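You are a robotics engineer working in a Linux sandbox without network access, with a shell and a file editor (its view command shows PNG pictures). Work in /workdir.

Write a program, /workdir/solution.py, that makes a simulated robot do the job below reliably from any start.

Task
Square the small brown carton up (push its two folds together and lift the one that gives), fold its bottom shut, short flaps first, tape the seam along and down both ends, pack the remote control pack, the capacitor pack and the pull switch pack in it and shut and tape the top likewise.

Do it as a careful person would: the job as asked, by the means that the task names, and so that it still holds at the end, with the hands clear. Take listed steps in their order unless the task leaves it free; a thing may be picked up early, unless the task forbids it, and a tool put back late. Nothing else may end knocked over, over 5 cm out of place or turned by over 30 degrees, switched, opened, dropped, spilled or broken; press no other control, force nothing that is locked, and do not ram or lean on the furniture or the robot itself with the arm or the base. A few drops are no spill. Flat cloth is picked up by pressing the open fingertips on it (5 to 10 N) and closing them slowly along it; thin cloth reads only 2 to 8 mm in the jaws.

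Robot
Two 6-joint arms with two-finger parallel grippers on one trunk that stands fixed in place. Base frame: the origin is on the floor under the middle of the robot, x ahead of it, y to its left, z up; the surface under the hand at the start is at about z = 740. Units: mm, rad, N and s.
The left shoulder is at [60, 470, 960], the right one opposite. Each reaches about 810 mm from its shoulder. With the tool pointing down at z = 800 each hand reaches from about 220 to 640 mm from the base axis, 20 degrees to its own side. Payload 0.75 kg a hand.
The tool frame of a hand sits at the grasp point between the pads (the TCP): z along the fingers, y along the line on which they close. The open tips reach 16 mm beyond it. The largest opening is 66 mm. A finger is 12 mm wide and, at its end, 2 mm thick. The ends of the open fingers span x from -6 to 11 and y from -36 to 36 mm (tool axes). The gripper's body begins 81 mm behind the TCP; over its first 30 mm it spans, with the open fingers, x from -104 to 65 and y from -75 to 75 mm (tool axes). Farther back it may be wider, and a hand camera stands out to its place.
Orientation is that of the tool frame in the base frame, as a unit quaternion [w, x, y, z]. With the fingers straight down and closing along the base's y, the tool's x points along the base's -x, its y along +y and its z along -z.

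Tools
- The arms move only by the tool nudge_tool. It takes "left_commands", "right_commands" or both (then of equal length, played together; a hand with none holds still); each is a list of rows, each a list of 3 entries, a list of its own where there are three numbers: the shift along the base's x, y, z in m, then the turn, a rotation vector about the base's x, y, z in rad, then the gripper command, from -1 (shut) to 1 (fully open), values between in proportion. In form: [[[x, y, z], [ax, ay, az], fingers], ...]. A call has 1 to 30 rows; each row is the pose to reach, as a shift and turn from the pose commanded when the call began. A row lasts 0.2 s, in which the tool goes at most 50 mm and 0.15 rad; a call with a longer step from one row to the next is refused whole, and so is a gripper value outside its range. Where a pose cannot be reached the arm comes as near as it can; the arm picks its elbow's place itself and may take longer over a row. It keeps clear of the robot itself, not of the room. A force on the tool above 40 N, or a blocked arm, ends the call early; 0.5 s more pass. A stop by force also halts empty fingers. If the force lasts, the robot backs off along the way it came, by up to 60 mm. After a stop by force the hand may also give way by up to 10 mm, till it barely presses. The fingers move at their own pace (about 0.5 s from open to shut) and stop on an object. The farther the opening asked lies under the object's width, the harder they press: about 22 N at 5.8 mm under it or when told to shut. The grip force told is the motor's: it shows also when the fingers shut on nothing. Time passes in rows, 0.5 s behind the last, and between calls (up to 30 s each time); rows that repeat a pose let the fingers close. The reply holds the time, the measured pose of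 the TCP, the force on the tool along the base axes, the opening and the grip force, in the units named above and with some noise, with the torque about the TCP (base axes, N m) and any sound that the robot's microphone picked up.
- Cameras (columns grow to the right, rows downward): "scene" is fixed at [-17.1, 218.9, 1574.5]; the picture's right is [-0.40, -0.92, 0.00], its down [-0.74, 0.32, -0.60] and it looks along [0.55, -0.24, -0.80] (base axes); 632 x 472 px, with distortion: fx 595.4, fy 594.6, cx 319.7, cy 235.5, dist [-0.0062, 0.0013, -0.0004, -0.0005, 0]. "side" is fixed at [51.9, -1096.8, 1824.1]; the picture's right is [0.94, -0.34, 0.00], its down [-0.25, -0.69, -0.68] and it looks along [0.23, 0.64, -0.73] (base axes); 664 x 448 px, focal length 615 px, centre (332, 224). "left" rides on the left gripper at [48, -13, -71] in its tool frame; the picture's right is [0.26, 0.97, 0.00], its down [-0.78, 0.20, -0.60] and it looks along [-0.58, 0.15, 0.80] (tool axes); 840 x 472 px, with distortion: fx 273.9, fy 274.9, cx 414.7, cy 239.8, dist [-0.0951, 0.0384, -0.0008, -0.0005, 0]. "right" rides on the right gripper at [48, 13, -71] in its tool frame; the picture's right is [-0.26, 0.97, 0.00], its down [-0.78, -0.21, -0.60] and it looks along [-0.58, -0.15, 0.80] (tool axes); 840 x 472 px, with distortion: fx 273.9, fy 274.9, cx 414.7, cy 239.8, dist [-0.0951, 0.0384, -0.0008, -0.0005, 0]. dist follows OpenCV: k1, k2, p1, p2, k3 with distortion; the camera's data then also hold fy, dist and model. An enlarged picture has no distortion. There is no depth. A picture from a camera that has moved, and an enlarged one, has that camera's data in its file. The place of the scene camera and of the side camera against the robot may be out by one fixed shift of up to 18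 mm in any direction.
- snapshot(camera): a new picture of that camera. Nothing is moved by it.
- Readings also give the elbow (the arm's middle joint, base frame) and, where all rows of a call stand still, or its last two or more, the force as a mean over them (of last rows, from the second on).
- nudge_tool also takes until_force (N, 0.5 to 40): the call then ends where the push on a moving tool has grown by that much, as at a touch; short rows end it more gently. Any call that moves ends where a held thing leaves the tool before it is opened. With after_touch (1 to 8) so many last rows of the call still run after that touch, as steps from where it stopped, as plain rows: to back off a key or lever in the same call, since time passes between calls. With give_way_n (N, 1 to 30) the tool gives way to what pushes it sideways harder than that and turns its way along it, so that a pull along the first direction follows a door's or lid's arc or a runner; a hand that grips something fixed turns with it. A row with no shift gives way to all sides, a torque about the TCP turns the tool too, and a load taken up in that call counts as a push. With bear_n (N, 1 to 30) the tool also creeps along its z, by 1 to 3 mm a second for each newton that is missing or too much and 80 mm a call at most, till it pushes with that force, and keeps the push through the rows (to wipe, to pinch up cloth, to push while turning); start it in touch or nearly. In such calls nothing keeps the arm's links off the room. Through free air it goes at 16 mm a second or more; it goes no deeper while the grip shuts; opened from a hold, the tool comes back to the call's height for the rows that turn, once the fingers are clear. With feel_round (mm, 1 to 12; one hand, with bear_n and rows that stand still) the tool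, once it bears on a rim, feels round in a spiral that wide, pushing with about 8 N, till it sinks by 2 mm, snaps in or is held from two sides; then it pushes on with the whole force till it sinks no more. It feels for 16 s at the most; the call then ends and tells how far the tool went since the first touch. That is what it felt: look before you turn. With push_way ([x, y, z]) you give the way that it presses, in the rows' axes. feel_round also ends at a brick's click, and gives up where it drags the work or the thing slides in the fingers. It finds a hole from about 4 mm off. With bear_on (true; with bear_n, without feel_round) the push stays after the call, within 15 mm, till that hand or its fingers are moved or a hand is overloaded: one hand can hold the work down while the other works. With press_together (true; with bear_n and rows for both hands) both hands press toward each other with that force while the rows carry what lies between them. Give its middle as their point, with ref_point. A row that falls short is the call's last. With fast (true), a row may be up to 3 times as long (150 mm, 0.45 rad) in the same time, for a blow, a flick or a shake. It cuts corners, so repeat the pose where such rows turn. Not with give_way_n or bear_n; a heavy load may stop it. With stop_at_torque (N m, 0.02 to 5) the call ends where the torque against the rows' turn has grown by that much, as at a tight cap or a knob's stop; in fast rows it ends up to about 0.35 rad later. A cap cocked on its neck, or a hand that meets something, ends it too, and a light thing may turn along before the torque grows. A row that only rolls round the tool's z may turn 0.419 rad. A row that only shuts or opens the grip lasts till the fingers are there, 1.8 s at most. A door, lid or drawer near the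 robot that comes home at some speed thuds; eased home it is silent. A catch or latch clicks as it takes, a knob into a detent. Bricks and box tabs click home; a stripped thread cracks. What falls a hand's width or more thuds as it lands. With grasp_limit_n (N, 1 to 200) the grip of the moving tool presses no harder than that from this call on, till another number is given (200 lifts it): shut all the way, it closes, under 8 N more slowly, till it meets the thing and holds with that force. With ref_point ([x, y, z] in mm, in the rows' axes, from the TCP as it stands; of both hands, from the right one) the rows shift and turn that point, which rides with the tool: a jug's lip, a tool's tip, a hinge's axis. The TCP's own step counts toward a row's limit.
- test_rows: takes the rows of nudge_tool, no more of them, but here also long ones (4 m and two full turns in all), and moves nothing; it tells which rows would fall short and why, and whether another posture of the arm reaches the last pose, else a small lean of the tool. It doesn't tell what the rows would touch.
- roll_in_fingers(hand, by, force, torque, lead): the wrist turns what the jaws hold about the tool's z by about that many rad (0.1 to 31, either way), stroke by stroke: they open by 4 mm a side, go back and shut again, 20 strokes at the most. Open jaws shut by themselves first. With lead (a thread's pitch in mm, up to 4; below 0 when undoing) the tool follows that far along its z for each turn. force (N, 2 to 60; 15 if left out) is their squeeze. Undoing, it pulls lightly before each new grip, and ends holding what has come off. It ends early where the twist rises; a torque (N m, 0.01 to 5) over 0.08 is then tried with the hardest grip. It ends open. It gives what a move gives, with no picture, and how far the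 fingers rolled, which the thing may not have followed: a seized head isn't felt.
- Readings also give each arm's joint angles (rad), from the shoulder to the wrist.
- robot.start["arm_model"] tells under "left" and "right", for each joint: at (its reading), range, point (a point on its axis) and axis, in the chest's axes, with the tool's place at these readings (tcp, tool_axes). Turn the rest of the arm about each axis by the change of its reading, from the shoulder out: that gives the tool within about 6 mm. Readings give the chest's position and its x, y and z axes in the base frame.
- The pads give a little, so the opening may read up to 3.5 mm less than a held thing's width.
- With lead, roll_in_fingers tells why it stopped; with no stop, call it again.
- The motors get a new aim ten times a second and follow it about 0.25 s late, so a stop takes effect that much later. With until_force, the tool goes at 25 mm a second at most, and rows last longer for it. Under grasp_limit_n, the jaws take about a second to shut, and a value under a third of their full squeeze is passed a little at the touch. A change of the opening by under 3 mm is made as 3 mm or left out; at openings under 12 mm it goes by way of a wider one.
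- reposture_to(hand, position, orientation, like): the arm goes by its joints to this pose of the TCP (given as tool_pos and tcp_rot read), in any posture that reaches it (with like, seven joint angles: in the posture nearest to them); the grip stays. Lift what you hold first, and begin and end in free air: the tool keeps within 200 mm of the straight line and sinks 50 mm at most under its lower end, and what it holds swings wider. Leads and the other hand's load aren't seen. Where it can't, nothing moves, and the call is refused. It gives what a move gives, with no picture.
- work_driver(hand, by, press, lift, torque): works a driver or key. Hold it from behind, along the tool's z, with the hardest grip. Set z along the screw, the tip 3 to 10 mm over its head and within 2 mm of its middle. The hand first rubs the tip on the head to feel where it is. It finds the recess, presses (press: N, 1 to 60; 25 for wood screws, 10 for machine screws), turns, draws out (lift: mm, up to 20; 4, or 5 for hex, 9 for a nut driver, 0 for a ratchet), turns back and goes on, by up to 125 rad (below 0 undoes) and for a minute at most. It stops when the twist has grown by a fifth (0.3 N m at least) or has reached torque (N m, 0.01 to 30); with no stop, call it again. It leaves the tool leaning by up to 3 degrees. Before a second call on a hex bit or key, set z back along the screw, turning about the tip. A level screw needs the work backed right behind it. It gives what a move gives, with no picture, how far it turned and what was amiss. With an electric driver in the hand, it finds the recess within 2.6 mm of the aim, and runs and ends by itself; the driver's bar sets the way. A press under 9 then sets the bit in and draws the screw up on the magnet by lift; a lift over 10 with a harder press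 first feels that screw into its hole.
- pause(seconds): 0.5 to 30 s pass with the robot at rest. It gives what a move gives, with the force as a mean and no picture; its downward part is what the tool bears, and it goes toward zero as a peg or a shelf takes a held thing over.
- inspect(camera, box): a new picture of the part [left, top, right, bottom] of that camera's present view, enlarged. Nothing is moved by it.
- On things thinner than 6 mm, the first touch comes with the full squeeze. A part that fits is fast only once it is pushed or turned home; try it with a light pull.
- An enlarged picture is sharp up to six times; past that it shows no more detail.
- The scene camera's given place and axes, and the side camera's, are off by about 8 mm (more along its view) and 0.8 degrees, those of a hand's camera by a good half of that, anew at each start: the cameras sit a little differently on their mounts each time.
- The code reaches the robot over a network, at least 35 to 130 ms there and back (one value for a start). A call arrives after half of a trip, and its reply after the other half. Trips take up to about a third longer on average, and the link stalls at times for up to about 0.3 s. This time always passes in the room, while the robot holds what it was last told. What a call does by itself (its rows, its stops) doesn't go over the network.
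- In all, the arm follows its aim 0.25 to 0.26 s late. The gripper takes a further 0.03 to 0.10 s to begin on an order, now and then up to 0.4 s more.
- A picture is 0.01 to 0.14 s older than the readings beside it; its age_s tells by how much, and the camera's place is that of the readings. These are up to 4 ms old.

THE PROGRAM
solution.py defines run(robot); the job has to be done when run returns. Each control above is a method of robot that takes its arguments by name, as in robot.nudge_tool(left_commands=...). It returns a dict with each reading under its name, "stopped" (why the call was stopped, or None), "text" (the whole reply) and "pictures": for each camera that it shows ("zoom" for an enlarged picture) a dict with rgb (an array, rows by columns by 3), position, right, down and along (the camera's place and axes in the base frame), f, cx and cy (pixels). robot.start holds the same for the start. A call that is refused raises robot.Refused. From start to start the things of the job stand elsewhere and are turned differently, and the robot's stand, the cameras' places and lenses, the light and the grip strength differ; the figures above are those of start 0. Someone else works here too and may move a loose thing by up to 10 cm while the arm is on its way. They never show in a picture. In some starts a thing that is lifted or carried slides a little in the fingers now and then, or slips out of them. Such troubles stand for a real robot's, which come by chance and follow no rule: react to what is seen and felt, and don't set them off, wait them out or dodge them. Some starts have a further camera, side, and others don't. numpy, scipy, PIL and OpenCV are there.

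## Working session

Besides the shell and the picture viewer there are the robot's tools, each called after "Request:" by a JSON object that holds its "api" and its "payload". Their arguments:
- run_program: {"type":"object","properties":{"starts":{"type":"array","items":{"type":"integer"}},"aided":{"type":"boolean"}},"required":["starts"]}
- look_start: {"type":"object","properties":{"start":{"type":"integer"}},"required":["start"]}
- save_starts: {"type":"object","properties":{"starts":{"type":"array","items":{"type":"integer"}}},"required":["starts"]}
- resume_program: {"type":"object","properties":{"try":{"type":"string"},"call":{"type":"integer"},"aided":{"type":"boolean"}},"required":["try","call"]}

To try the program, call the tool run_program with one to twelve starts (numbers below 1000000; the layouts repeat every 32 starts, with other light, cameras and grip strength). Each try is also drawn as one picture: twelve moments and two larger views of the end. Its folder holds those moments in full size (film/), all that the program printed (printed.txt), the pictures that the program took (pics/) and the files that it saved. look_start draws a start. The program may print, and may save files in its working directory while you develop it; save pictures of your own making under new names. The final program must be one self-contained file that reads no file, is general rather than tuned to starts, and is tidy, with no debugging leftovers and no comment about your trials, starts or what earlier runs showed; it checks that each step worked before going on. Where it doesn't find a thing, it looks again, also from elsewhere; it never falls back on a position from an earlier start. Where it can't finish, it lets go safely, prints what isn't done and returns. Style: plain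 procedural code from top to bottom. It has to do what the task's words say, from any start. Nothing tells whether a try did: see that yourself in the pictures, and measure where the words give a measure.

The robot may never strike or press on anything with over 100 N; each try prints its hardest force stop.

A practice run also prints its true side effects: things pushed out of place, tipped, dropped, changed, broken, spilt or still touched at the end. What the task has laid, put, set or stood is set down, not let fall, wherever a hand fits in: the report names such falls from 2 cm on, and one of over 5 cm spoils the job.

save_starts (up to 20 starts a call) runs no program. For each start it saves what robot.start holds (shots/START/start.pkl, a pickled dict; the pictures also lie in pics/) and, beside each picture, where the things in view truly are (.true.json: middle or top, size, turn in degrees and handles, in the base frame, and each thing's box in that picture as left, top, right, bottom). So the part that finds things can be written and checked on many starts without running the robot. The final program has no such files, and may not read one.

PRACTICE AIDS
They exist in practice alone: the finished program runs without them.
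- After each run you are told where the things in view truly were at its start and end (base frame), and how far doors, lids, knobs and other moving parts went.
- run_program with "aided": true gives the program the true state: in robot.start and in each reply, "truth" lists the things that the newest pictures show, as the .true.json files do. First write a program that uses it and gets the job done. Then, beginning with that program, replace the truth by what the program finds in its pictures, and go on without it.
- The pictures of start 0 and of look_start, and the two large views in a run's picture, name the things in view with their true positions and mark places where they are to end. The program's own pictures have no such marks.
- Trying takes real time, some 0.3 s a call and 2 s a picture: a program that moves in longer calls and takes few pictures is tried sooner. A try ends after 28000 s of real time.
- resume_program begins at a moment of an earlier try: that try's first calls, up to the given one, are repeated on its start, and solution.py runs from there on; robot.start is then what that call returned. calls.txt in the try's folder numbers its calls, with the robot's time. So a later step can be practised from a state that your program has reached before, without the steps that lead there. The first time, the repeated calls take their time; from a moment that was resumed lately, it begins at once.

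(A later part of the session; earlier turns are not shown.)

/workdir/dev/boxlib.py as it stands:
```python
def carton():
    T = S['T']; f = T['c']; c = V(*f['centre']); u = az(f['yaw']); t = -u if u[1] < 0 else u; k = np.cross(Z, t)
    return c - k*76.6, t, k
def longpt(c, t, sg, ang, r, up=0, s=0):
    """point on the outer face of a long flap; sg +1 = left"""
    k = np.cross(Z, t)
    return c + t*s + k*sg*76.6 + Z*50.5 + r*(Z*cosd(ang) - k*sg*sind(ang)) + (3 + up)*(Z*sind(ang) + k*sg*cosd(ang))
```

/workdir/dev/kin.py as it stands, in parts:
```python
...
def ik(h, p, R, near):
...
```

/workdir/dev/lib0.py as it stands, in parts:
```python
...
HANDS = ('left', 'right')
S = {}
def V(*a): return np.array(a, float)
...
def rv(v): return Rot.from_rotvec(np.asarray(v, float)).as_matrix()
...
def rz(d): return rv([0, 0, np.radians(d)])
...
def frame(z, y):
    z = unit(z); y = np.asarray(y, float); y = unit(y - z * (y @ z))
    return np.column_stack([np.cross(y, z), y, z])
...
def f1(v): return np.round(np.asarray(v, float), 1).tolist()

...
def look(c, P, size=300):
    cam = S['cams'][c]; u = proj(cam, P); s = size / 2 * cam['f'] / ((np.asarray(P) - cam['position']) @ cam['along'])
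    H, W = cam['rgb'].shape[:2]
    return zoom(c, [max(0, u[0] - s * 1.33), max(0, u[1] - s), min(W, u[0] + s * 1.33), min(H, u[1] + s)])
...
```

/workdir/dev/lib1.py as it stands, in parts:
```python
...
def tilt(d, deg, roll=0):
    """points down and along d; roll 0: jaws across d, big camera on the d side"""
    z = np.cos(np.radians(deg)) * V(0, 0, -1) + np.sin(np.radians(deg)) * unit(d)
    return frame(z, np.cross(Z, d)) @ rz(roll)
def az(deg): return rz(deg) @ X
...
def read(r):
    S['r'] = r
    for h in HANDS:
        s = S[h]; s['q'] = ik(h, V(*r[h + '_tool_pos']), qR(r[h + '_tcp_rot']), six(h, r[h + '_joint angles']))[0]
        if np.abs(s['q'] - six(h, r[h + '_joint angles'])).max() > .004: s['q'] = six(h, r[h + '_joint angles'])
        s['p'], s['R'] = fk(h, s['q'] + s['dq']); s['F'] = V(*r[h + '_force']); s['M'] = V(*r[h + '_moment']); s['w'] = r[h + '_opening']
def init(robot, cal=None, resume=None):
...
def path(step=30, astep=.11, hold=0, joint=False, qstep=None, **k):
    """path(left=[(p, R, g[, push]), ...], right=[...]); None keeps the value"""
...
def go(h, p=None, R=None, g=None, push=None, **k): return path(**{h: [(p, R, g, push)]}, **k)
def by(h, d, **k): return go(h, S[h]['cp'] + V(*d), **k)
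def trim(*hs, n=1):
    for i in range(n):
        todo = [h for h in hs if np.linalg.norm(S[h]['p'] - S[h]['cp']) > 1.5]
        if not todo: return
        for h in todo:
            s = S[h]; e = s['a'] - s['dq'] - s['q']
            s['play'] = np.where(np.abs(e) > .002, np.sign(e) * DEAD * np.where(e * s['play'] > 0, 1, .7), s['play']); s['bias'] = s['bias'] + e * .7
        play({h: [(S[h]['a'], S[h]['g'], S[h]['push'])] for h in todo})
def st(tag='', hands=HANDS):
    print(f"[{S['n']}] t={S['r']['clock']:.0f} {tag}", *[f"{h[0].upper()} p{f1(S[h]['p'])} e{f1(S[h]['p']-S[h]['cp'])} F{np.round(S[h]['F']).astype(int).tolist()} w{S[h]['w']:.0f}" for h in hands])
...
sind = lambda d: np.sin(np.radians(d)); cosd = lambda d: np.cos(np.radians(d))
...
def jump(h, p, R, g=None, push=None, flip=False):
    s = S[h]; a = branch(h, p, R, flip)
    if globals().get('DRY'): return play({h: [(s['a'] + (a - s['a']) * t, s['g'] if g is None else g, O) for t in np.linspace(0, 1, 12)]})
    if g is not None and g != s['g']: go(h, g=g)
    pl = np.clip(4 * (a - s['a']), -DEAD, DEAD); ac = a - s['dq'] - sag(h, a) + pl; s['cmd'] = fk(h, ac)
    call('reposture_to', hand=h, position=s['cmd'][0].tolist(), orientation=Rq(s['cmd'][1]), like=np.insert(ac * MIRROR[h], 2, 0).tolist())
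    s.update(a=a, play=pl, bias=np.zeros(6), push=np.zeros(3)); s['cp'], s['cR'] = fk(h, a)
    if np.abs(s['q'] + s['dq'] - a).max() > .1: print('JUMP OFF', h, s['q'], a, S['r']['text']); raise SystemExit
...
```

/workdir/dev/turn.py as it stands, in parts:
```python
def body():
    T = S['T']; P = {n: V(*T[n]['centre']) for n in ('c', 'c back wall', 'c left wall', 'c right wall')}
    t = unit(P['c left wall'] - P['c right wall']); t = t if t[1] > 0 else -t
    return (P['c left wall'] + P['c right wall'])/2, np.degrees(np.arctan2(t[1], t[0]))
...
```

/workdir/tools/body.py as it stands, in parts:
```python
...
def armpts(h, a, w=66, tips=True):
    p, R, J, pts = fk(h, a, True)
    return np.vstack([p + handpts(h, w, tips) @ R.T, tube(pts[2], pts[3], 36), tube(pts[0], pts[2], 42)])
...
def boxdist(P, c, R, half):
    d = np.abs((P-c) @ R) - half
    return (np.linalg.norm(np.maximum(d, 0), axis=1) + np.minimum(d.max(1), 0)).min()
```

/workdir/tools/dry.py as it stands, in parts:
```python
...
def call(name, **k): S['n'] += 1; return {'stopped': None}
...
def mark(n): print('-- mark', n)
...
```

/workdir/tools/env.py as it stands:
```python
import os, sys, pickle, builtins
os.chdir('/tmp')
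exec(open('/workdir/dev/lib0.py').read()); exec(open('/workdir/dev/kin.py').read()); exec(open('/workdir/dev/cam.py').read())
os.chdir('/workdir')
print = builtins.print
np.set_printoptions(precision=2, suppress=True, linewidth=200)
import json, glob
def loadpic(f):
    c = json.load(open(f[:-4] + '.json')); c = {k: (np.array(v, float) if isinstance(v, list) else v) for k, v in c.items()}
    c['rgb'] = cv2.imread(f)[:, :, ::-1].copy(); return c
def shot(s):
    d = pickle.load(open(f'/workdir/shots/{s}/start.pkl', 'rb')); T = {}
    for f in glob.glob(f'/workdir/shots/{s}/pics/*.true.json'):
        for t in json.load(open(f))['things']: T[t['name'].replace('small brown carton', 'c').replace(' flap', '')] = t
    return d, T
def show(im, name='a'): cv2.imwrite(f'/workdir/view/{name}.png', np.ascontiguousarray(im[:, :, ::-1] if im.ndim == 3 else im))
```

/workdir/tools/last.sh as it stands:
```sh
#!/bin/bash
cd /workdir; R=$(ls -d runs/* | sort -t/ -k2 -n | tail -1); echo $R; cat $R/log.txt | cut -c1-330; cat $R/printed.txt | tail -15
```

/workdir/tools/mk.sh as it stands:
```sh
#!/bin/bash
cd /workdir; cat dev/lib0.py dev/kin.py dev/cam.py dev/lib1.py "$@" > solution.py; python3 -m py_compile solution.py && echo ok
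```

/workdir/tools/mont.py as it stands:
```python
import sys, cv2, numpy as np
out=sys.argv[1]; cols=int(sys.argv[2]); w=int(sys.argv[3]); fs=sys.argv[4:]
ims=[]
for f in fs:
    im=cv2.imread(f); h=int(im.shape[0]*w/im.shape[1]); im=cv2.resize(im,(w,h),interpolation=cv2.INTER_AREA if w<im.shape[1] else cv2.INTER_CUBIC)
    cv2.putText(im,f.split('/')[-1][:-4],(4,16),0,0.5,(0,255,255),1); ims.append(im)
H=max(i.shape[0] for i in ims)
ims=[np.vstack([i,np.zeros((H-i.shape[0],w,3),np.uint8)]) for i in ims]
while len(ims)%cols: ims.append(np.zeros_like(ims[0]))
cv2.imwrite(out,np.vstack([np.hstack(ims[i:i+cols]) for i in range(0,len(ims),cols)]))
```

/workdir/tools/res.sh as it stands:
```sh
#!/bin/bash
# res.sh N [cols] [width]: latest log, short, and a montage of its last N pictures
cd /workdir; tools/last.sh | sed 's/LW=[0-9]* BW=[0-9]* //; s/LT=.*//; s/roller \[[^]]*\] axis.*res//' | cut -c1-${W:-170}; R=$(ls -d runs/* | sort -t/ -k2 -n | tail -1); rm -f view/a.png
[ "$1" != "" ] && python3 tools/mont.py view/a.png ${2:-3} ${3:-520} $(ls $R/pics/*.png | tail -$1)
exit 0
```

```bash
cd /workdir
cat > /tmp/a.py <<'E'
exec(open('/workdir/tools/env.py').read()); exec(open('/workdir/tools/body.py').read()); exec(open('/workdir/dev/lib1.py').read())
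for s in range(25):
    d,T=shot(s); o=[]
    for n,L in (('remote control pack',35),('capacitor pack',15),('pull switch pack',15)):
        c=V(*T[n]['centre']); t=az(T[n]['yaw']); t=t*np.sign(t[1]); row=[]
        for b,g in ((15,0),(25,15),(32,22)):
            best=[]
            for h,sg in (('left',-1),('right',1)):
                R=rv(t*np.radians(-g))@tilt(t*sg,b); p=c-t*sg*L; p[2]=768
                best.append((ik(h,p,R,np.zeros(6))[1],h[0]))
            row.append('%d%s'%min(best))
        o.append(f"({c[0]:.0f},{c[1]:.0f},{T[n]['yaw']:.0f}) "+' '.join(row))
    print(s,' | '.join(o))
E
python3 /tmp/a.py | cut -c1-200
```

```text
0 (645,-129,-82) 649r 596r 576r | (635,-303,-115) 557r 500r 475r | (533,-262,-92) 491r 437r 416r
1 (558,-69,-88) 591r 534r 510r | (569,-229,-74) 556r 509r 494r | (455,-309,-99) 396r 340r 319r
2 (560,-170,-112) 516r 461r 435r | (584,-300,-99) 524r 469r 447r | (496,-300,-83) 456r 407r 391r
3 (608,-99,-98) 607r 550r 525r | (630,-277,-101) 571r 516r 493r | (512,-262,-91) 472r 418r 397r
4 (602,-57,-100) 620r 564r 538r | (609,-261,-67) 593r 553r 543r | (466,-301,-80) 430r 382r 368r
5 (506,-50,-89) 558r 501r 476r | (541,-272,-97) 490r 435r 413r | (444,-271,-91) 405r 350r 330r
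6 (526,-18,-98) 583r 527r 501r | (533,-184,-85) 526r 472r 451r | (440,-215,-111) 404r 350r 324r
7 (564,16,-88) 621l 564l 539l | (598,-169,-100) 576r 519r 495r | (490,-164,-102) 480r 424r 398r
8 (571,-67,-87) 604r 548r 524r | (565,-237,-79) 544r 494r 478r | (446,-291,-82) 411r 361r 345r
9 (562,-74,-103) 574r 518r 492r | (568,-217,-89) 542r 487r 466r | (481,-212,-90) 462r 406r 384r
10 (557,46,-95) 607l 550l 526l | (559,-139,-79) 576r 522r 502r | (468,-195,-74) 475r 424r 407r
11 (607,70,-99) 642l 587l 566l | (608,-130,-96) 606r 549r 524r | (509,-156,-96) 506r 449r 425r
12 (558,-71,-90) 587r 531r 506r | (596,-249,-61) 591r 554r 546r | (483,-245,-115) 427r 372r 346r
13 (582,-145,-66) 609r 563r 549r | (600,-299,-84) 556r 508r 492r | (522,-299,-90) 473r 421r 403r
14 (494,-55,-92) 541r 485r 459r | (550,-231,-118) 492r 438r 412r | (453,-231,-88) 431r 376r 355r
15 (569,-154,-94) 552r 496r 472r | (589,-354,-107) 512r 456r 434r | (507,-351,-84) 457r 411r 398r
16 (588,17,-82) 633l 577l 551l | (578,-189,-88) 562r 507r 486r | (507,-141,-91) 517r 460r 436r
17 (599,-56,-77) 648r 594r 573r | (602,-240,-60) 600r 564r 556r | (476,-211,-94) 454r 397r 374r
18 (618,-110,-73) 645r 595r 577r | (628,-284,-92) 578r 525r 506r | (560,-266,-87) 521r 470r 451r
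19 (653,-92,-109) 637r 582r 555r | (623,-253,-83) 590r 540r 523r | (515,-290,-105) 452r 396r 372r
20 (623,60,-91) 650l 594l 570l | (623,-115,-88) 634r 578r 555r | (533,-125,-91) 547r 491r 466r
21 (629,-77,-84) 654r 599r 577r | (625,-253,-76) 600r 554r 540r | (506,-250,-81) 481r 431r 413r
22 (583,-15,-80) 646l 591l 564l | (584,-211,-82) 567r 515r 496r | (470,-260,-70) 457r 412r 400r
23 (575,-154,-91) 562r 506r 483r | (573,-318,-89) 521r 471r 454r | (469,-361,-107) 392r 336r 315r
24 (573,-40,-91) 616r 559r 534r | (573,-215,-88) 548r 494r 473r | (483,-225,-91) 457r 402r 380r
```

```bash
cd /workdir; cat > /tmp/a.py <<'E'
exec(open('/workdir/tools/env.py').read()); exec(open('/workdir/tools/body.py').read()); exec(open('/workdir/dev/lib1.py').read())
import itertools
def plates(al, as_):
    B=[]
    for n,u,half,wd,a,zh in ((X,Y,76.6,110,al,842.5),(-X,Y,76.6,110,al,842.5),(Y,X,111.7,73,as_,840),(-Y,X,111.7,73,as_,840)):
        B.append((n*half+Z*792,np.column_stack([n,u,Z]),V(1.7,wd+3,zh-792)))
        d=Z*cosd(a)+n*sind(a); B.append((n*half+Z*zh+d*38,np.column_stack([np.cross(u,d),u,d]),V(1.7,wd,38)))
    return B
c0=V(355,-40,0)
for al,as_ in ((40,0),(40,40),(50,50),(25,25)):
  B=plates(al,as_)
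  for name,b,k,t,w in (('remote',35,30,10,50),('remote',35,30,-5,50),('remote',25,30,0,50),('cap',25,-32,45,52),('cap',32,-32,45,52),('pull',15,-32,-30,46),('pull',0,-32,-35,46)):
    out=[]
    for z in (775,785,795):
        best=[]
        for g in range(0,26,3):
            R=rv(Y*np.radians(-g*np.sign(k)))@tilt(Y,b); p=c0+V(k,t,z); a,D=ik('right',p,R,np.zeros(6))
            P=armpts('right',a,w+10)-c0
            best.append((round(min(boxdist(P,*q) for q in B)),g))
        out.append(max(best))
    print(al,as_,name,b,t,out)
for s in range(25):
    d,T=shot(s); o=[]
    for n,L in (('remote control pack',42),('capacitor pack',18)):
        c=V(*T[n]['centre']); t0=az(T[n]['yaw']); t0=t0*np.sign(t0[1]); row=[]
        for b,g,y in ((25,15,6),(35,15,6)):
            best=[]
            for h,sg in (('left',-1),('right',1)):
                t=rz(-y*sg)@t0;R=rv(t*np.radians(-g))@tilt(t*sg,b); p=c-t0*sg*L; p[2]=768
                best.append((ik(h,p,R,np.zeros(6))[1],h[0]))
            row.append('%d%s'%min(best))
        o.append('/'.join(row))
    print(s,*o,end=' | ')
E
python3 /tmp/a.py
```

```text
40 0 remote 35 10 [(-2, 24), (-2, 24), (-1, 12)]
40 0 remote 35 -5 [(-1, 24), (-1, 24), (-1, 24)]
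40 0 remote 25 0 [(-1, 21), (1, 21), (3, 21)]
40 0 cap 25 45 [(-1, 21), (-1, 21), (1, 24)]
40 0 cap 32 45 [(-1, 24), (-1, 24), (1, 24)]
40 0 pull 15 -30 [(1, 18), (2, 21), (2, 21)]
40 0 pull 0 -35 [(3, 18), (4, 18), (6, 21)]
40 40 remote 35 10 [(-1, 24), (0, 21), (1, 21)]
40 40 remote 35 -5 [(-1, 24), (0, 21), (1, 21)]
40 40 remote 25 0 [(-1, 21), (1, 21), (3, 21)]
40 40 cap 25 45 [(-1, 21), (-1, 21), (1, 24)]
40 40 cap 32 45 [(-1, 24), (-1, 24), (1, 24)]
40 40 pull 15 -30 [(1, 18), (2, 21), (5, 21)]
40 40 pull 0 -35 [(3, 18), (4, 18), (6, 21)]
50 50 remote 35 10 [(-1, 24), (0, 21), (1, 21)]
50 50 remote 35 -5 [(-1, 24), (0, 21), (1, 21)]
50 50 remote 25 0 [(-1, 21), (1, 21), (3, 21)]
50 50 cap 25 45 [(-1, 21), (-1, 21), (1, 24)]
50 50 cap 32 45 [(-1, 24), (-1, 24), (1, 24)]
50 50 pull 15 -30 [(1, 18), (2, 21), (5, 21)]
50 50 pull 0 -35 [(3, 18), (4, 18), (6, 21)]
25 25 remote 35 10 [(-1, 24), (0, 21), (1, 21)]
25 25 remote 35 -5 [(-1, 24), (0, 21), (1, 21)]
25 25 remote 25 0 [(-1, 21), (0, 21), (3, 21)]
25 25 cap 25 45 [(-1, 21), (-1, 21), (1, 24)]
25 25 cap 32 45 [(-1, 24), (-1, 24), (1, 24)]
25 25 pull 15 -30 [(1, 18), (2, 21), (5, 21)]
25 25 pull 0 -35 [(3, 18), (4, 18), (6, 21)]
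0 587r/583r 494r/479r | 1 526r/514r 500r/504r | 2 454r/433r 461r/454r | 3 542r/526r 509r/499r | 4 556r/538r 545r/554r | 5 493r/477r 428r/420r | 6 520r/500r 464r/458r | 7 556l/539l 514r/499r | 8 540r/528r 486r/487r | 9 511r/491r 480r/474r | 10 542l/530l 515r/510r | 11 579l/572l 543r/529r | 12 522r/509r 545r/557r | 13 555r/560r 500r/502r | 14 477r/460r 434r/412r | 15 488r/476r 449r/441r | 16 569l/550l 500r/493r | 17 585r/580r 555r/567r | 18 586r/586r 517r/514r | 19 575r/554r 532r/532r | 20 585l/573l 571r/561r | 21 590r/582r 546r/550r | 22 584l/562l 507r/505r | 23 497r/488r 462r/463r | 24 551r/536r 487r/481r | 
```

```bash
cd /workdir; cat > dev/fill.py <<'E'
def flaps(tag=''):
    T = S['T']; c, psi = body()
    print('  ', tag, f1(c), round(psi), 'tilt', T['c']['tilt'], [f"{T['c %s top' % n]['now']:.0f}" + '?'*('c %s top' % n not in S['seen']) for n in ('left', 'right', 'front', 'back')], *[f"{h[0]} e{np.round(S[h]['p'] - S[h]['cp'])} F{np.round(S[h]['F'])}" for h in HANDS])
def b4(*ps, tag='', **k):
    l, r = zip(*ps); path(left=list(l), right=list(r), **k)
    if not globals().get('DRY'): flaps(tag)
def spread(long, top=120, wait=6):
    c, psi = body(); t = az(psi); k = np.cross(Z, t)
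    def tip(sg, a, r=52, up=0, F=0):
        n = sg*(k if long else t); m = Z*sind(a) - n*cosd(a)
        R = tilt(-sg*t, 35) if long else tilt(-sg*t, 3, -90)
        return (c + n*(76.6 if long else 111.7) + Z*(50.5 if long else 47.5) + r*(Z*cosd(a) + n*sind(a)) + (4 + up)*m - R @ V(0, 0, 16), R, -1, -F*m)
    two = lambda *a, **k: [tip(sg, *a, **k) for sg in (1, -1)]
    for h, p in zip(HANDS, two(0, 125, 25)): jump(h, *p)
    trim('left', 'right'); b4(two(0, 52, 25), step=15, tag='in')
    for a0, a1 in ((0, 45), (45, 90), (90, top)): b4(*[two(a, F=min(7, a/8)) for a in np.linspace(a0, a1, 4)], step=8, tag=a1)
    call('pause', seconds=wait)
    b4(*[two(a, up=u) for a, u in ((100, 0), (80, 5), (60, 10), (40, 20))], two(0, 125, 10), step=15, tag='off')
PACKS = {'remote control pack': (125, 50, 30), 'capacitor pack': (75, 52, 38), 'pull switch pack': (85, 46, 34)}
def pack(n, slot, h, b, g, off):
    T = S['T']; L, W, H = PACKS[n]; p = V(*T[n]['centre']); e = az(T[n]['yaw']); sg = 1 if h == 'right' else -1; e = e*np.sign(e[1])
    R = rv(e*np.radians(-g)) @ tilt(e*sg, b); P = p - e*sg*off; P[2] = 740 + H - 15 + 0*g; P = P - R @ V(0, 0, 16)
    jump(h, P + Z*170 - R[:, 2]*30, R, 1); go(h, P + Z*45 - R[:, 2]*10); trim(h); go(h, P, step=12); trim(h); st('at', [h])
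    go(h, g=-1, hold=2, grasp_limit_n=12); st('grip', [h]); by(h, Z*60, step=12)
    def where(tag):
        if not globals().get('DRY'): print('     ', tag, T[n]['centre'], T[n]['yaw'], T[n]['tilt'], n in S['seen'], 'w', S[h]['w'], 'tcp', f1(S[h]['p']), 'F', np.round(S[h]['F']), 'c', f1(body()[0]), round(body()[1]), T['c']['tilt'])
    where('up'); c, psi = body(); t = az(psi); k = np.cross(Z, t)
    R1 = tilt(t*sg, 5); Q = c + t*(slot[0] - sg*off*.9) + k*slot[1]
    go(h, V(*(P[:2]*.8 + Q[:2]*.2), 960)); go(h, Q + Z*170, R1); go(h, Q + Z*70); trim(h); where('over')
    for z in (20, 8, 0): go(h, Q + Z*z, step=10); where(z)
    go(h, g=(W + 9)/33 - 1, hold=2); where('open'); by(h, Z*160, step=20); where('out')
E
cat > dev/e34.py <<'E'
def run(robot):
    init(robot, resume='/workdir/runs/055_start24/c.pkl'); T = S['T']; S['box'] = None
    path(left=[(S['left']['cp'] + V(0, 20, 150),)], right=[(S['right']['cp'] + V(0, -20, 150),)])
    spread(True); spread(False, 105); mark('a')
    look('side', V(360, 0, 820), 450)
    go('left', V(330, 250, 980))
    pack('remote control pack', (0, -30), 'right', 28, 12, 35)
    pack('capacitor pack', (48, 33), 'right', 10, 5, 8)
    pack('pull switch pack', (-45, 33), 'right', 0, 0, -8); mark('b')
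    go('right', V(330, -300, 980)); look('scene', V(360, 0, 820), 400)
E
L="dev/gunlib.py dev/boxlib.py dev/steps.py dev/turn.py dev/fill.py"; python3 tools/dry.py $L dev/e34.py 2>&1 | cut -c1-220; tools/mk.sh $L dev/e34.py
```

```text
L3 n6 gap 312 | l tab 65 D 334..348 J4 79>85 J5 -79..-78 J6 -20>-40 | r tab 65 D 266..284 J4 -58>-68 J5 -79..-69 J6 8>31 
L14 n12 gap 173 | l tab 190 D 335..473 J4 85>-31 J5 -78..51 J6 -40>59 
L14 n12 gap 33 | r tab 190 D 268..512 J4 -68>26 J5 -69..53 J6 31>-50 
L5 n5 gap 33 | l tab 166 D 449..467 J4 -32>-37 J5 41..49 J6 61>68 | r tab 166 D 490..507 J4 27>32 J5 42..50 J6 -51>-57 
L5 n10 gap 34 | l tab 154 D 406..445 J4 -37>-40 J5 33..41 J6 68>68 | r tab 154 D 494..528 J4 32>32 J5 43..49 J6 -58>-60 
L5 n7 gap 78 | l tab 118 D 388..406 J4 -40>-48 J5 27..33 J6 68>75 | r tab 118 D 528..535 J4 32>33 J5 47..49 J6 -60>-63 
L5 n7 gap 101 | l tab 92 D 387..388 J4 -48>-54 J5 25..27 J6 75>83 | r tab 92 D 529..535 J4 33>36 J5 44..47 J6 -63>-66 
L5 n14 gap 39 | l tab 101 D 387..463 J4 -52>-31 J5 25..50 J6 80>58 | r tab 101 D 518..535 J4 35>27 J5 45..54 J6 -65>-50 
L14 n12 gap 1 | l tab 195 D 463..537 J4 -31>-2 J5 50..84 J6 58>-44 
L14 n12 gap 3 | r tab 194 D 521..523 J4 27>2 J5 54..82 J6 -50>-122 
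L5 n5 gap 21 | l tab 172 D 512..531 J4 -2>-2 J5 72..82 J6 -44>-43 | r tab 172 D 497..517 J4 2>2 J5 69..79 J6 -122>-122 
L5 n10 gap 34 | l tab 159 D 468..508 J4 -2>-3 J5 65..71 J6 -43>-37 | r tab 159 D 443..492 J4 2>2 J5 62..69 J6 -122>-127 
L5 n7 gap 147 | l tab 124 D 449..468 J4 -3>-3 J5 58..65 J6 -37>-35 | r tab 124 D 420..443 J4 2>2 J5 55..62 J6 -127>-129 
L5 n4 gap 182 | l tab 110 D 446..449 J4 -3>-3 J5 56..58 J6 -35>-35 | r tab 110 D 417..420 J4 2>2 J5 52..55 J6 -129>-129 
L5 n13 gap 51 | l tab 115 D 447..528 J4 -3>-2 J5 57..83 J6 -35>-43 | r tab 115 D 418..512 J4 2>2 J5 53..80 J6 -129>-123 
-- mark a
L6 n6 gap 76 | l tab 199 D 407..506 J4 -2>-3 J5 73..80 J6 -41>-31 
L23 n12 gap 188 | r tab 187 D 512..571 J4 2>19 J5 65..80 J6 -123>-66 
L23 n5 gap 260 | r tab 73 D 553..565 J4 20>24 J5 46..60 J6 -67>-74 
L23 n5 gap 278 | r tab 20 D 553..556 J4 24>26 J5 42..45 J6 -74>-76 
L24 n3 gap 291 | r tab 27 D 556..556 J4 26>26 J5 42..42 J6 -76>-76 
L118 n5 gap 271 | r tab 39 D 556..557 J4 25>23 J5 43..48 J6 -75>-72 
L29 n5 gap 226 | r tab 113 D 553..558 J4 22>18 J5 50..60 J6 -70>-63 
L29 n5 gap 103 | r tab 189 D 555..566 J4 13>3 J5 64..85 J6 -56>-32 
L29 n4 gap 104 | r tab 126 D 538..557 J4 3>3 J5 69..81 J6 -32>-33 
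L30 n5 gap 121 | r tab 76 D 531..537 J4 3>3 J5 62..68 J6 -33>-33 
L30 n2 gap 148 | r tab 64 D 530..531 J4 3>3 J5 61..61 J6 -33>-33 
L30 n1 gap 158 | r tab 56 D 530..530 J4 3>3 J5 60..60 J6 -33>-33 
L31 n3 gap 158 | r tab 56 D 530..530 J4 3>3 J5 60..60 J6 -33>-33 
L118 n8 gap 102 | r tab 76 D 531..562 J4 3>3 J5 62..84 J6 -33>-32 
L23 n12 gap 102 | r tab 189 D 562..575 J4 3>8 J5 84..85 J6 -32>-70 
L23 n5 gap 353 | r tab 93 D 541..566 J4 8>9 J5 62..80 J6 -71>-73 
L23 n5 gap 365 | r tab 38 D 538..540 J4 9>9 J5 56..61 J6 -73>-74 
L24 n3 gap 377 | r tab 41 D 538..538 J4 9>9 J5 56..56 J6 -74>-74 
L118 n5 gap 361 | r tab 53 D 539..543 J4 9>8 J5 57..63 J6 -74>-73 
L29 n5 gap 280 | r tab 125 D 543..555 J4 8>7 J5 66..78 J6 -71>-63 
L29 n10 gap 27 | r tab 183 D 552..600 J4 6>2 J5 78..97 J6 -59>-22 
L29 n4 gap 28 | r tab 126 D 574..592 J4 2>2 J5 77..90 J6 -22>-23 
L30 n5 gap 65 | r tab 76 D 567..572 J4 2>2 J5 70..75 J6 -23>-23 
L30 n2 gap 97 | r tab 64 D 566..567 J4 2>2 J5 68..69 J6 -23>-23 
L30 n1 gap 102 | r tab 56 D 566..566 J4 2>2 J5 67..67 J6 -23>-23 
L31 n3 gap 102 | r tab 56 D 566..566 J4 2>2 J5 67..67 J6 -23>-23 
L118 n8 gap 27 | r tab 76 D 567..596 J4 2>2 J5 70..94 J6 -23>-22 
L23 n12 gap 27 | r tab 183 D 538..596 J4 2>0 J5 86..94 J6 -22>-58 
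L23 n5 gap 293 | r tab 95 D 498..527 J4 0>0 J5 63..81 J6 -58>-58 
L23 n5 gap 309 | r tab 40 D 493..496 J4 0>0 J5 56..61 J6 -58>-58 
L24 n3 gap 326 | r tab 40 D 493..493 J4 0>0 J5 56..56 J6 -58>-58 
L118 n5 gap 305 | r tab 52 D 494..499 J4 0>0 J5 57..64 J6 -58>-58 
L29 n5 gap 248 | r tab 125 D 501..526 J4 0>0 J5 67..82 J6 -57>-53 
L29 n7 gap 105 | r tab 193 D 521..532 J4 1>2 J5 79..81 J6 -49>-26 
L29 n4 gap 106 | r tab 126 D 503..523 J4 2>2 J5 63..75 J6 -26>-27 
L30 n5 gap 123 | r tab 76 D 496..501 J4 2>3 J5 56..61 J6 -27>-27 
L30 n2 gap 150 | r tab 64 D 495..495 J4 3>3 J5 54..55 J6 -27>-27 
L30 n1 gap 160 | r tab 56 D 494..494 J4 3>3 J5 53..53 J6 -27>-27 
L31 n3 gap 160 | r tab 56 D 494..494 J4 3>3 J5 53..53 J6 -27>-27 
L118 n8 gap 105 | r tab 76 D 496..529 J4 3>2 J5 56..77 J6 -27>-26 
-- mark b
L10 n9 gap 134 | r tab 196 D 378..507 J4 2>4 J5 69..75 J6 -28>-55 
ok
```

```bash
cd /workdir; python3 - <<'E'
s=open('dev/fill.py').read()
s=s.replace("two(0, 125, 25)): jump","two(0, 125, 14)): jump").replace("two(0, 52, 25), step=15","two(0, 52, 14), step=15").replace("two(0, 125, 10), step=15, tag='off')","two(0, 125, 10), step=15, tag='off')\n    path(left=[(S['left']['cp'] + t*90,)], right=[(S['right']['cp'] - t*90,)])")
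s=s.replace("R1 = tilt(t*sg, 5)","R1 = tilt(t*sg, 8)").replace("go(h, Q + Z*170, R1)","go(h, Q + Z*160, R1)")
open('dev/fill.py','w').write(s)
s=open('dev/e34.py').read().replace("V(330, 250, 980)","V(330, 340, 980)"); open('dev/e34.py','w').write(s)
E
L="dev/gunlib.py dev/boxlib.py dev/steps.py dev/turn.py dev/fill.py"; python3 tools/dry.py $L dev/e34.py 2>&1 | awk '{print $1,$4}' | tr '\n' ' '; tools/mk.sh $L dev/e34.py
```

```text
L3 312 L14 173 L14 37 L5 37 L5 39 L5 78 L5 101 L5 39 L19 79 L14 90 L14 43 L5 43 L5 57 L5 147 L5 182 L5 51 L19 111 --  L6 256 L24 313 L24 336 L24 351 L25 364 L118 343 L30 305 L30 197 L30 199 L31 210 L31 226 L31 232 L32 232 L118 197 L24 197 L24 434 L24 445 L25 454 L118 441 L30 363 L30 122 L30 124 L31 138 L31 161 L31 170 L32 170 L118 122 L24 122 L24 379 L24 392 L25 405 L118 388 L30 336 L30 200 L30 202 L31 213 L31 229 L31 235 L32 235 L118 200 --  L10 229 ok
```

Request:
{"api": "resume_program", "payload": {"try": "055_start24", "call": 167, "aided": true}}

```text
start 24: the program ran to its end; ended at 493 s after 76 calls; force stops 0; side effects: spares carton back is still touched; pull switch pack was let fall 3 cm into its place; picture: runs/056_start24/film.png
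truly, at the start (base frame, mm): small brown carton middle [378.0, 115.0, 742.0], turned -90.0 degrees; remote control pack middle [573.0, -40.0, 755.0], turned -91.0 degrees; small brown carton inside top [333.0, 115.0, 818.0], turned -90.0 degrees; capacitor pack middle [573.0, -215.0, 759.0], turned -88.0 degrees; pull switch pack middle [483.0, -225.0, 757.0], turned -91.0 degrees; small brown carton left bottom flap middle [293.0, 150.0, 748.0], turned to 0.0 degrees (shut 90.0, open 0.0); small brown carton left wall middle [378.0, 150.0, 748.0], turned to 2.0 degrees (shut 90.0, open 0.0); small brown carton front bottom flap middle [289.0, 115.0, 742.0], turned to 0.0 degrees (shut 90.0, open 0.0); small brown carton back bottom flap middle [289.0, -35.0, 751.0], turned to 0.0 degrees (shut 90.0, open 0.0); small brown carton right bottom flap middle [293.0, -70.0, 744.0], turned to -0.0 degrees (shut 90.0, open 0.0); small brown carton back wall middle [378.0, -35.0, 751.0], turned to 178.0 degrees (shut 90.0, open 0.0); small brown carton left top flap middle [463.0, 150.0, 748.0], turned to 0.0 degrees (shut 90.0, open 0.0); small brown carton right wall middle [378.0, -70.0, 744.0], turned to 2.0 degrees (shut 90.0, open 0.0); small brown carton front top flap middle [467.0, 115.0, 742.0], turned to 0.0 degrees (shut 90.0, open 0.0); small brown carton back top flap middle [467.0, -35.0, 751.0], turned to 0.0 degrees (shut 90.0, open 0.0); small brown carton right top flap middle [463.0, -70.0, 744.0], turned to -0.0 degrees (shut 90.0, open 0.0)
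truly, at the end (base frame, mm): small brown carton middle [329.0, 20.0, 793.0], turned -90.0 degrees; remote control pack middle [396.0, 6.0, 755.0], turned -99.0 degrees; small brown carton inside top [253.0, 20.0, 748.0], turned -90.0 degrees; capacitor pack middle [591.0, -142.0, 759.0], turned -89.0 degrees; pull switch pack middle [221.0, -18.0, 764.0], turned -92.0 degrees; small brown carton left top flap middle [253.0, 166.0, 857.0], turned to -61.6 degrees (shut 90.0, open 0.0); red tape gun middle [411.0, 361.0, 769.0], turned 8.0 degrees; small brown carton right top flap middle [252.0, -125.0, 857.0], turned to -62.6 degrees (shut 90.0, open 0.0); small brown carton left wall middle [253.0, 133.0, 792.0], turned to 90.6 degrees (shut 90.0, open 0.0); small brown carton right wall middle [252.0, -91.0, 792.0], turned to 90.6 degrees (shut 90.0, open 0.0); small brown carton left bottom flap middle [252.0, 95.0, 746.0], turned to 89.7 degrees (shut 90.0, open 0.0); small brown carton front top flap middle [368.0, 20.0, 842.0], turned to -92.0 degrees (shut 90.0, open 0.0); small brown carton right bottom flap middle [253.0, -53.0, 746.0], turned to 89.7 degrees (shut 90.0, open 0.0); small brown carton back top flap middle [139.0, 22.0, 852.0], turned to -76.4 degrees (shut 90.0, open 0.0); small brown carton back wall middle [176.0, 22.0, 792.0], turned to 89.4 degrees (shut 90.0, open 0.0); small brown carton front bottom flap middle [291.0, 20.0, 742.0], turned to 89.9 degrees (shut 90.0, open 0.0)
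truly, parts that move: small brown carton left bottom flap turns from 90 (shut) to 0 (open) degrees: 0 at the start, 0 to 89.8 on the way, 89.7 at the end; small brown carton left wall turns from 90 (shut) to 0 (open) degrees: 2 at the start, 2 to 90.6 on the way, 90.6 at the end; small brown carton front bottom flap turns from 90 (shut) to 0 (open) degrees: 0 at the start, 0 to 90.1 on the way, 89.9 at the end; small brown carton back bottom flap turns from 90 (shut) to 0 (open) degrees: 0 at the start, 0 to 90 on the way, 89.9 at the end; small brown carton right bottom flap turns from 90 (shut) to 0 (open) degrees: -0 at the start, -0 to 89.8 on the way, 89.7 at the end; small brown carton back wall turns from 90 (shut) to 0 (open) degrees: 178 at the start, 89.4 to 178 on the way, 89.4 at the end; small brown carton left top flap turns from 90 (shut) to 0 (open) degrees: 0 at the start, -106.3 to 0 on the way, -61.6 at the end; small brown carton right wall turns from 90 (shut) to 0 (open) degrees: 2 at the start, 2 to 90.6 on the way, 90.6 at the end
```

```bash
cd /workdir; W=200 tools/res.sh 2 2 600
```

```text
runs/056_start24
   in [361.5, -1.5, 793.0] 84 tilt 90 ['0', '-0', '0', '-2'] l e[-1.  0.  1.] F[ 1. -0.  4.] r e[-0.  1.  2.] F[2. 1. 3.]
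   45 [357.5, 4.5, 792.0] 86 tilt 90 ['0', '-0', '-35', '-31'] l e[10.  2.  3.] F[10. -5.  5.] r e[-12.  10.   4.] F[-11.  -4.   5.]
   90 [357.0, 4.5, 792.0] 86 tilt 90 ['0', '-0', '-93', '-95'] l e[ 7.  2. -1.] F[ 3. -5.  8.] r e[-9. 11.  2.] F[-3. -1.  7.]
   120 [356.5, 4.0, 792.0] 86 tilt 90 ['0', '-0', '-128', '-129'] l e[ 2.  2. -2.] F[-5.  4.  6.] r e[-4. -0. -4.] F[4. 0. 6.]
   off [357.0, 3.5, 792.0] 86 tilt 90 ['0', '-0', '-77', '-77'] l e[ 1.  2. -1.] F[ 0. -1. -4.] r e[ 0. -1. -3.] F[ 1.  1. -4.]
   in [357.0, 3.5, 792.0] 86 tilt 90 ['0', '-0', '-77', '-77'] l e[-1. -0. -1.] F[ 0. -1.  3.] r e[ 0. -0.  1.] F[0. 1. 2.]
   45 [356.0, 2.5, 792.0] 86 tilt 90 ['-43', '-44', '-77', '-77'] l e[-4. -3. -3.] F[  5. -10.   0.] r e[-2.  0. -3.] F[4. 9. 1.]
   90 [356.0, 2.5, 792.0] 86 tilt 90 ['-90', '-92', '-77', '-77'] l e[-4. -3. -3.] F[ 3. -3.  6.] r e[-2.  1. -4.] F[2. 2. 7.]
   105 [355.5, 2.5, 792.0] 86 tilt 90 ['-104', '-106', '-77', '-77'] l e[-4. -3. -2.] F[ 2. -1.  5.] r e[-2.  2. -2.] F[2. 2. 5.]
   off [360.0, 2.5, 792.0] 86 tilt 90 ['-62', '-63', '-77', '-77'] l e[-1.  0. -1.] F[-4.  5. -1.] r e[ 2. -1. -2.] F[-5. -6. -2.]
MARK a call 190
[198] t=420 at R p[570.7, -82.5, 769.7] e[1.4, -0.0, 0.9] F[3, 1, 4] w66
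[199] t=422 grip R p[570.1, -82.6, 768.1] e[0.8, -0.2, -0.7] F[-2, -2, 5] w53
      up [575.0, -44.0, 787.0] -102.0 30 True w 50.5 tcp [566.6, -81.1, 818.1] F [ 6.  4. -4.] c [352.5, 8.0, 792.0] 83 90
      over [392.0, -8.0, 813.0] -114.0 49 True w 52.1 tcp [383.0, -31.1, 859.1] F [-0. -5. -1.] c [252.0, 22.0, 792.0] 90 90
      20 [390.0, 7.0, 782.0] -104.0 28 True w 50.9 tcp [383.8, -26.7, 816.6] F [5. 0. 7.] c [252.0, 22.0, 792.0] 90 90
      8 [393.0, 9.0, 778.0] -102.0 22 True w 50.2 tcp [387.5, -27.1, 808.3] F [ 8.  1. 10.] c [252.0, 22.0, 792.0] 90 90
      0 [396.0, 10.0, 774.0] -101.0 18 True w 49.8 tcp [390.3, -27.5, 801.8] F [ 8.  2. 12.] c [252.0, 22.0, 792.0] 90 90
      open [396.0, 6.0, 755.0] -99.0 0 True w 57.4 tcp [393.7, -29.1, 801.3] F [ 8.  0. 12.] c [251.5, 21.5, 792.0] 90 90
      out [396.0, 6.0, 755.0] -99.0 0 True w 58.9 tcp [371.3, -19.9, 946.7] F [-0.  1. -4.] c [252.5, 23.0, 792.0] 90 90
[214] t=444 at R p[571.8, -226.4, 777.4] e[-0.2, -0.5, -1.3] F[0, -1, 2] w66
[215] t=449 grip R p[570.7, -226.0, 775.1] e[-1.3, -0.2, -3.6] F[-5, -2, 2] w0
      up [591.0, -142.0, 759.0] -89.0 0 True w 0.0 tcp [573.0, -226.5, 832.7] F [ 1.  0. -4.] c [252.5, 23.0, 792.0] 90 90
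      over [591.0, -142.0, 759.0] -89.0 0 True w 0.0 tcp [219.6, 64.3, 860.8] F [ -3. -10.  -0.] c [252.5, 23.0, 792.0] 90 90
      20 [591.0, -142.0, 759.0] -89.0 0 True w 0.0 tcp [220.0, 65.2, 811.9] F [0. 2. 2.] c [252.5, 23.0, 792.0] 90 90
      8 [591.0, -142.0, 759.0] -89.0 0 True w 0.0 tcp [219.9, 64.8, 801.3] F [0. 1. 1.] c [252.5, 23.0, 792.0] 90 90
      0 [591.0, -142.0, 759.0] -89.0 0 True w 0.0 tcp [220.0, 64.6, 792.3] F [0. 0. 2.] c [252.5, 23.0, 792.0] 90 90
      open [591.0, -142.0, 759.0] -89.0 0 True w 60.0 tcp [238.1, 60.6, 792.0] F [5. 2. 2.] c [252.0, 21.5, 793.0] 90 90
      out [591.0, -142.0, 759.0] -89.0 0 True w 60.8 tcp [221.4, 64.9, 948.5] F [ 0.  2. -2.] c [252.5, 21.5, 792.0] 90 90
[230] t=472 at R p[482.1, -216.2, 775.7] e[-1.0, 0.8, 0.7] F[1, 2, 2] w66
[231] t=475 grip R p[482.8, -216.3, 774.5] e[-0.3, 0.7, -0.5] F[2, 1, 4] w45
      up [481.0, -225.0, 815.0] -90.0 0 True w 44.8 tcp [482.5, -216.6, 831.9] F [ 0.  0. -4.] c [253.0, 21.5, 792.0] 90 90
      over [219.0, -22.0, 842.0] -90.0 8 True w 44.8 tcp [220.8, -15.9, 860.9] F [-2. -6.  0.] c [253.0, 21.5, 792.0] 90 90
   TEXT ["right hand out of reach, approached as far as the arm can: row 5 (row 5: the arm would meet the robot's body; short by 5.0 mm and 0.0 rad)"]
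      20 [222.0, -23.0, 799.0] -90.0 8 True w 44.8 tcp [223.6, -15.9, 818.3] F [1. 1. 3.] c [252.5, 21.5, 793.0] 90 90
   TEXT ["right hand out of reach, approached as far as the arm can: row 1 (row 1: the arm would meet the robot's body; short by 7.0 mm and 0.0 rad)"]
      8 [222.0, -23.0, 799.0] -90.0 8 True w 44.5 tcp [223.6, -15.9, 818.2] F [2. 1. 5.] c [252.0, 21.5, 793.0] 90 90
   TEXT ["right hand out of reach, approached as far as the arm can: row 1 (row 1: the arm would meet the robot's body; short by 9.0 mm and 0.0 rad)"]
      0 [222.0, -23.0, 799.0] -90.0 8 True w 44.5 tcp [223.7, -16.0, 818.0] F [2. 2. 5.] c [252.0, 21.5, 793.0] 90 90
      open [221.0, -18.0, 764.0] -93.0 0 True w 54.3 tcp [229.4, -17.6, 818.1] F [ 1. -0. -1.] c [253.0, 21.0, 792.0] 89 90
      out [221.0, -18.0, 764.0] -92.0 0 True w 54.7 tcp [220.5, -13.4, 975.1] F [-0.  0. -3.] c [252.5, 21.0, 792.0] 90 90
MARK b call 241
```

View /workdir/view/a.png

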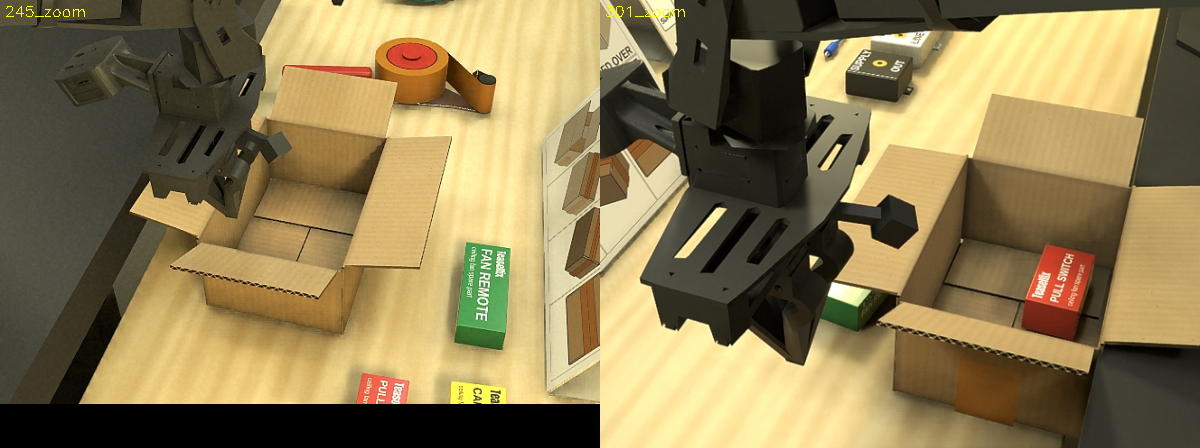

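```bash
cd /workdir
python3 - <<'E'
s=open('/workdir/dev/fill.py').read()
s=s[:s.index('def pack(')]+'''
def drag(h, xy, psi1):
    c, psi = body(); sg = 1 if h == 'left' else -1
    def pinch(c, psi, up, g):
        t = az(psi); R = rv(t*np.radians(-15)) @ frame(-Z, t); return (c + t*sg*111.7 + Z*(123 - 40 + up), R, g)
    jump(h, *pinch(c, psi, 75, .3)); trim(h)
    path(**{h: [pinch(c, psi, 0, .3)]}, step=15); trim(h); go(h, g=-1, hold=1, grasp_limit_n=200)
    path(**{h: [pinch(V(*xy, c[2]), psi1, 1, -1)]}, step=10, astep=.06, hold=1)
    go(h, g=.3, hold=1); by(h, Z*80)
    if globals().get('DRY'): S['T']['c left wall']['centre'] = V(*xy, c[2]) + az(psi1)*111; S['T']['c right wall']['centre'] = V(*xy, c[2]) - az(psi1)*111
    else: flaps('dragged')
def pack(n, slot, h, b, g, off, lim=200):
    T = S['T']; L, W, H = PACKS[n]; sg = 1 if h == 'right' else -1
    def grasp():
        p = V(*T[n]['centre']); e = az(T[n]['yaw']); e = e*np.sign(e[1])
        R = rv(e*np.radians(-g)) @ tilt(e*sg, b); P = p - e*sg*off; P[2] = 740 + H - 16; return P - R @ V(0, 0, 16), R
    P, R = grasp(); jump(h, P + Z*170 - R[:, 2]*30, R, 1)
    for i in range(3):
        P, R = grasp(); go(h, P + Z*50 - R[:, 2]*10, R); trim(h)
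        if np.linalg.norm(grasp()[0] - P) < 3: break
        print('MOVED', n, T[n]['centre'])
    go(h, P, step=12); trim(h)
    go(h, g=-1, hold=2, grasp_limit_n=lim); st('grip', [h]); by(h, Z*60, step=12)
    def where(tag):
        if not globals().get('DRY'): print('     ', tag, T[n]['centre'], T[n]['yaw'], T[n]['tilt'], n in S['seen'], 'w', S[h]['w'], 'tcp', f1(S[h]['p']), 'F', np.round(S[h]['F']), 'c', f1(body()[0]), round(body()[1]), T['c']['tilt'])
    where('up'); c, psi = body(); t = az(psi); k = np.cross(Z, t)
    R1 = tilt(t*sg, 22); Q = c + t*(slot[0] - sg*(off + 6)) + k*slot[1] + Z*3
    go(h, V(P[0] - 10, P[1], 975), rv(t*np.radians(-g)) @ R1); go(h, Q + Z*185, R1); go(h, Q + Z*70); trim(h); where('over')
    for z in (20, 0): go(h, Q + Z*z, step=10); where(z)
    go(h, g=(W + 9)/33 - 1, hold=2); where('open'); by(h, Z*165, step=20); where('out')
'''
open('/workdir/dev/fill.py','w').write(s)
E
cat > dev/e35.py <<'E'
def run(robot):
    init(robot, resume='/workdir/runs/055_start24/c.pkl'); T = S['T']; S['box'] = None
    path(left=[(S['left']['cp'] + V(0, 20, 150),)], right=[(S['right']['cp'] + V(0, -20, 150),)])
    drag('left', (335, 45), 90); by('left', V(0, 60, 0))
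    spread(True, 120, 5); mark('a')
    go('left', V(330, 340, 980))
    pack('remote control pack', (25, -30), 'right', 30, 12, 35)
    pack('capacitor pack', (60, 33), 'right', 22, 8, 12)
    pack('pull switch pack', (-37, 33), 'right', 22, 0, -20)
    go('right', V(330, -300, 980)); look('scene', V(340, 40, 820), 400); mark('b')
    drag('left', (335, 25), 42); mark('c')
E
L="dev/gunlib.py dev/boxlib.py dev/steps.py dev/turn.py dev/fill.py"; python3 tools/dry.py $L dev/e35.py 2>&1 | awk '{o=$1" g"$4; for(i=1;i<=NF;i++) if($i=="D"||$i=="LIMIT") o=o" "$(i+1); printf "%s | ", o}'; tools/mk.sh $L dev/e35.py
```

```text
L3 g312 334..348 266..284 | L26 g207 335..478 | L27 g206 454..472 | L27 g206 454..454 | L28 g212 400..446 | L29 g246 400..400 | L118 g246 408..429 | L118 g277 387..407 | L14 g212 387..414 | L14 g37 268..546 | L5 g37 387..408 526..541 | L5 g39 357..383 531..558 | L5 g78 341..357 558..566 | L5 g101 339..341 560..566 | L5 g39 339..412 547..566 | L19 g79 352..391 489..528 | -- g | L6 g164 321..341 | L37 g316 489..567 | L39 g384 550..561 | L42 g409 550..553 | L43 g414 553..553 | L118 g405 553..554 | L48 g351 557..590 | L48 g201 561..583 | L48 g204 530..551 | L49 g232 524..529 | L49 g239 523..523 | L50 g241 523..523 | L118 g203 524..554 | L37 g203 545..554 | L39 g507 515..536 | L42 g528 514..515 | L43 g537 514..514 | L118 g522 515..518 | L48 g493 519..540 | L48 g143 520..577 | L48 g148 547..568 | L49 g174 541..545 | L49 g183 540..540 | L50 g186 540..540 | L118 g146 541..570 | L37 g146 496..570 | L39 g466 462..486 | L42 g488 460..461 | L43 g495 460..460 | L118 g481 461..464 | L48 g452 467..495 | L48 g208 486..524 | L48 g211 491..514 | L49 g239 484..489 | L49 g246 483..483 | L50 g248 483..483 | L118 g210 484..517 | L10 g239 352..495 | -- g | L26 g313 327..426 | L27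 g315 400..420 | L27 g333 400..400 | L28 g286 404..476 | L29 g286 476..476 | L118 g273 483..500 | -- g | ok
```

```bash
cd /workdir; sed -i 's/V(P\[0\] - 10, P\[1\], 975)/V(P[0] - 30, P[1] - 10*sg, 965)/' dev/fill.py; L="dev/gunlib.py dev/boxlib.py dev/steps.py dev/turn.py dev/fill.py"; tools/mk.sh $L dev/e35.py
```

```text
ok
```

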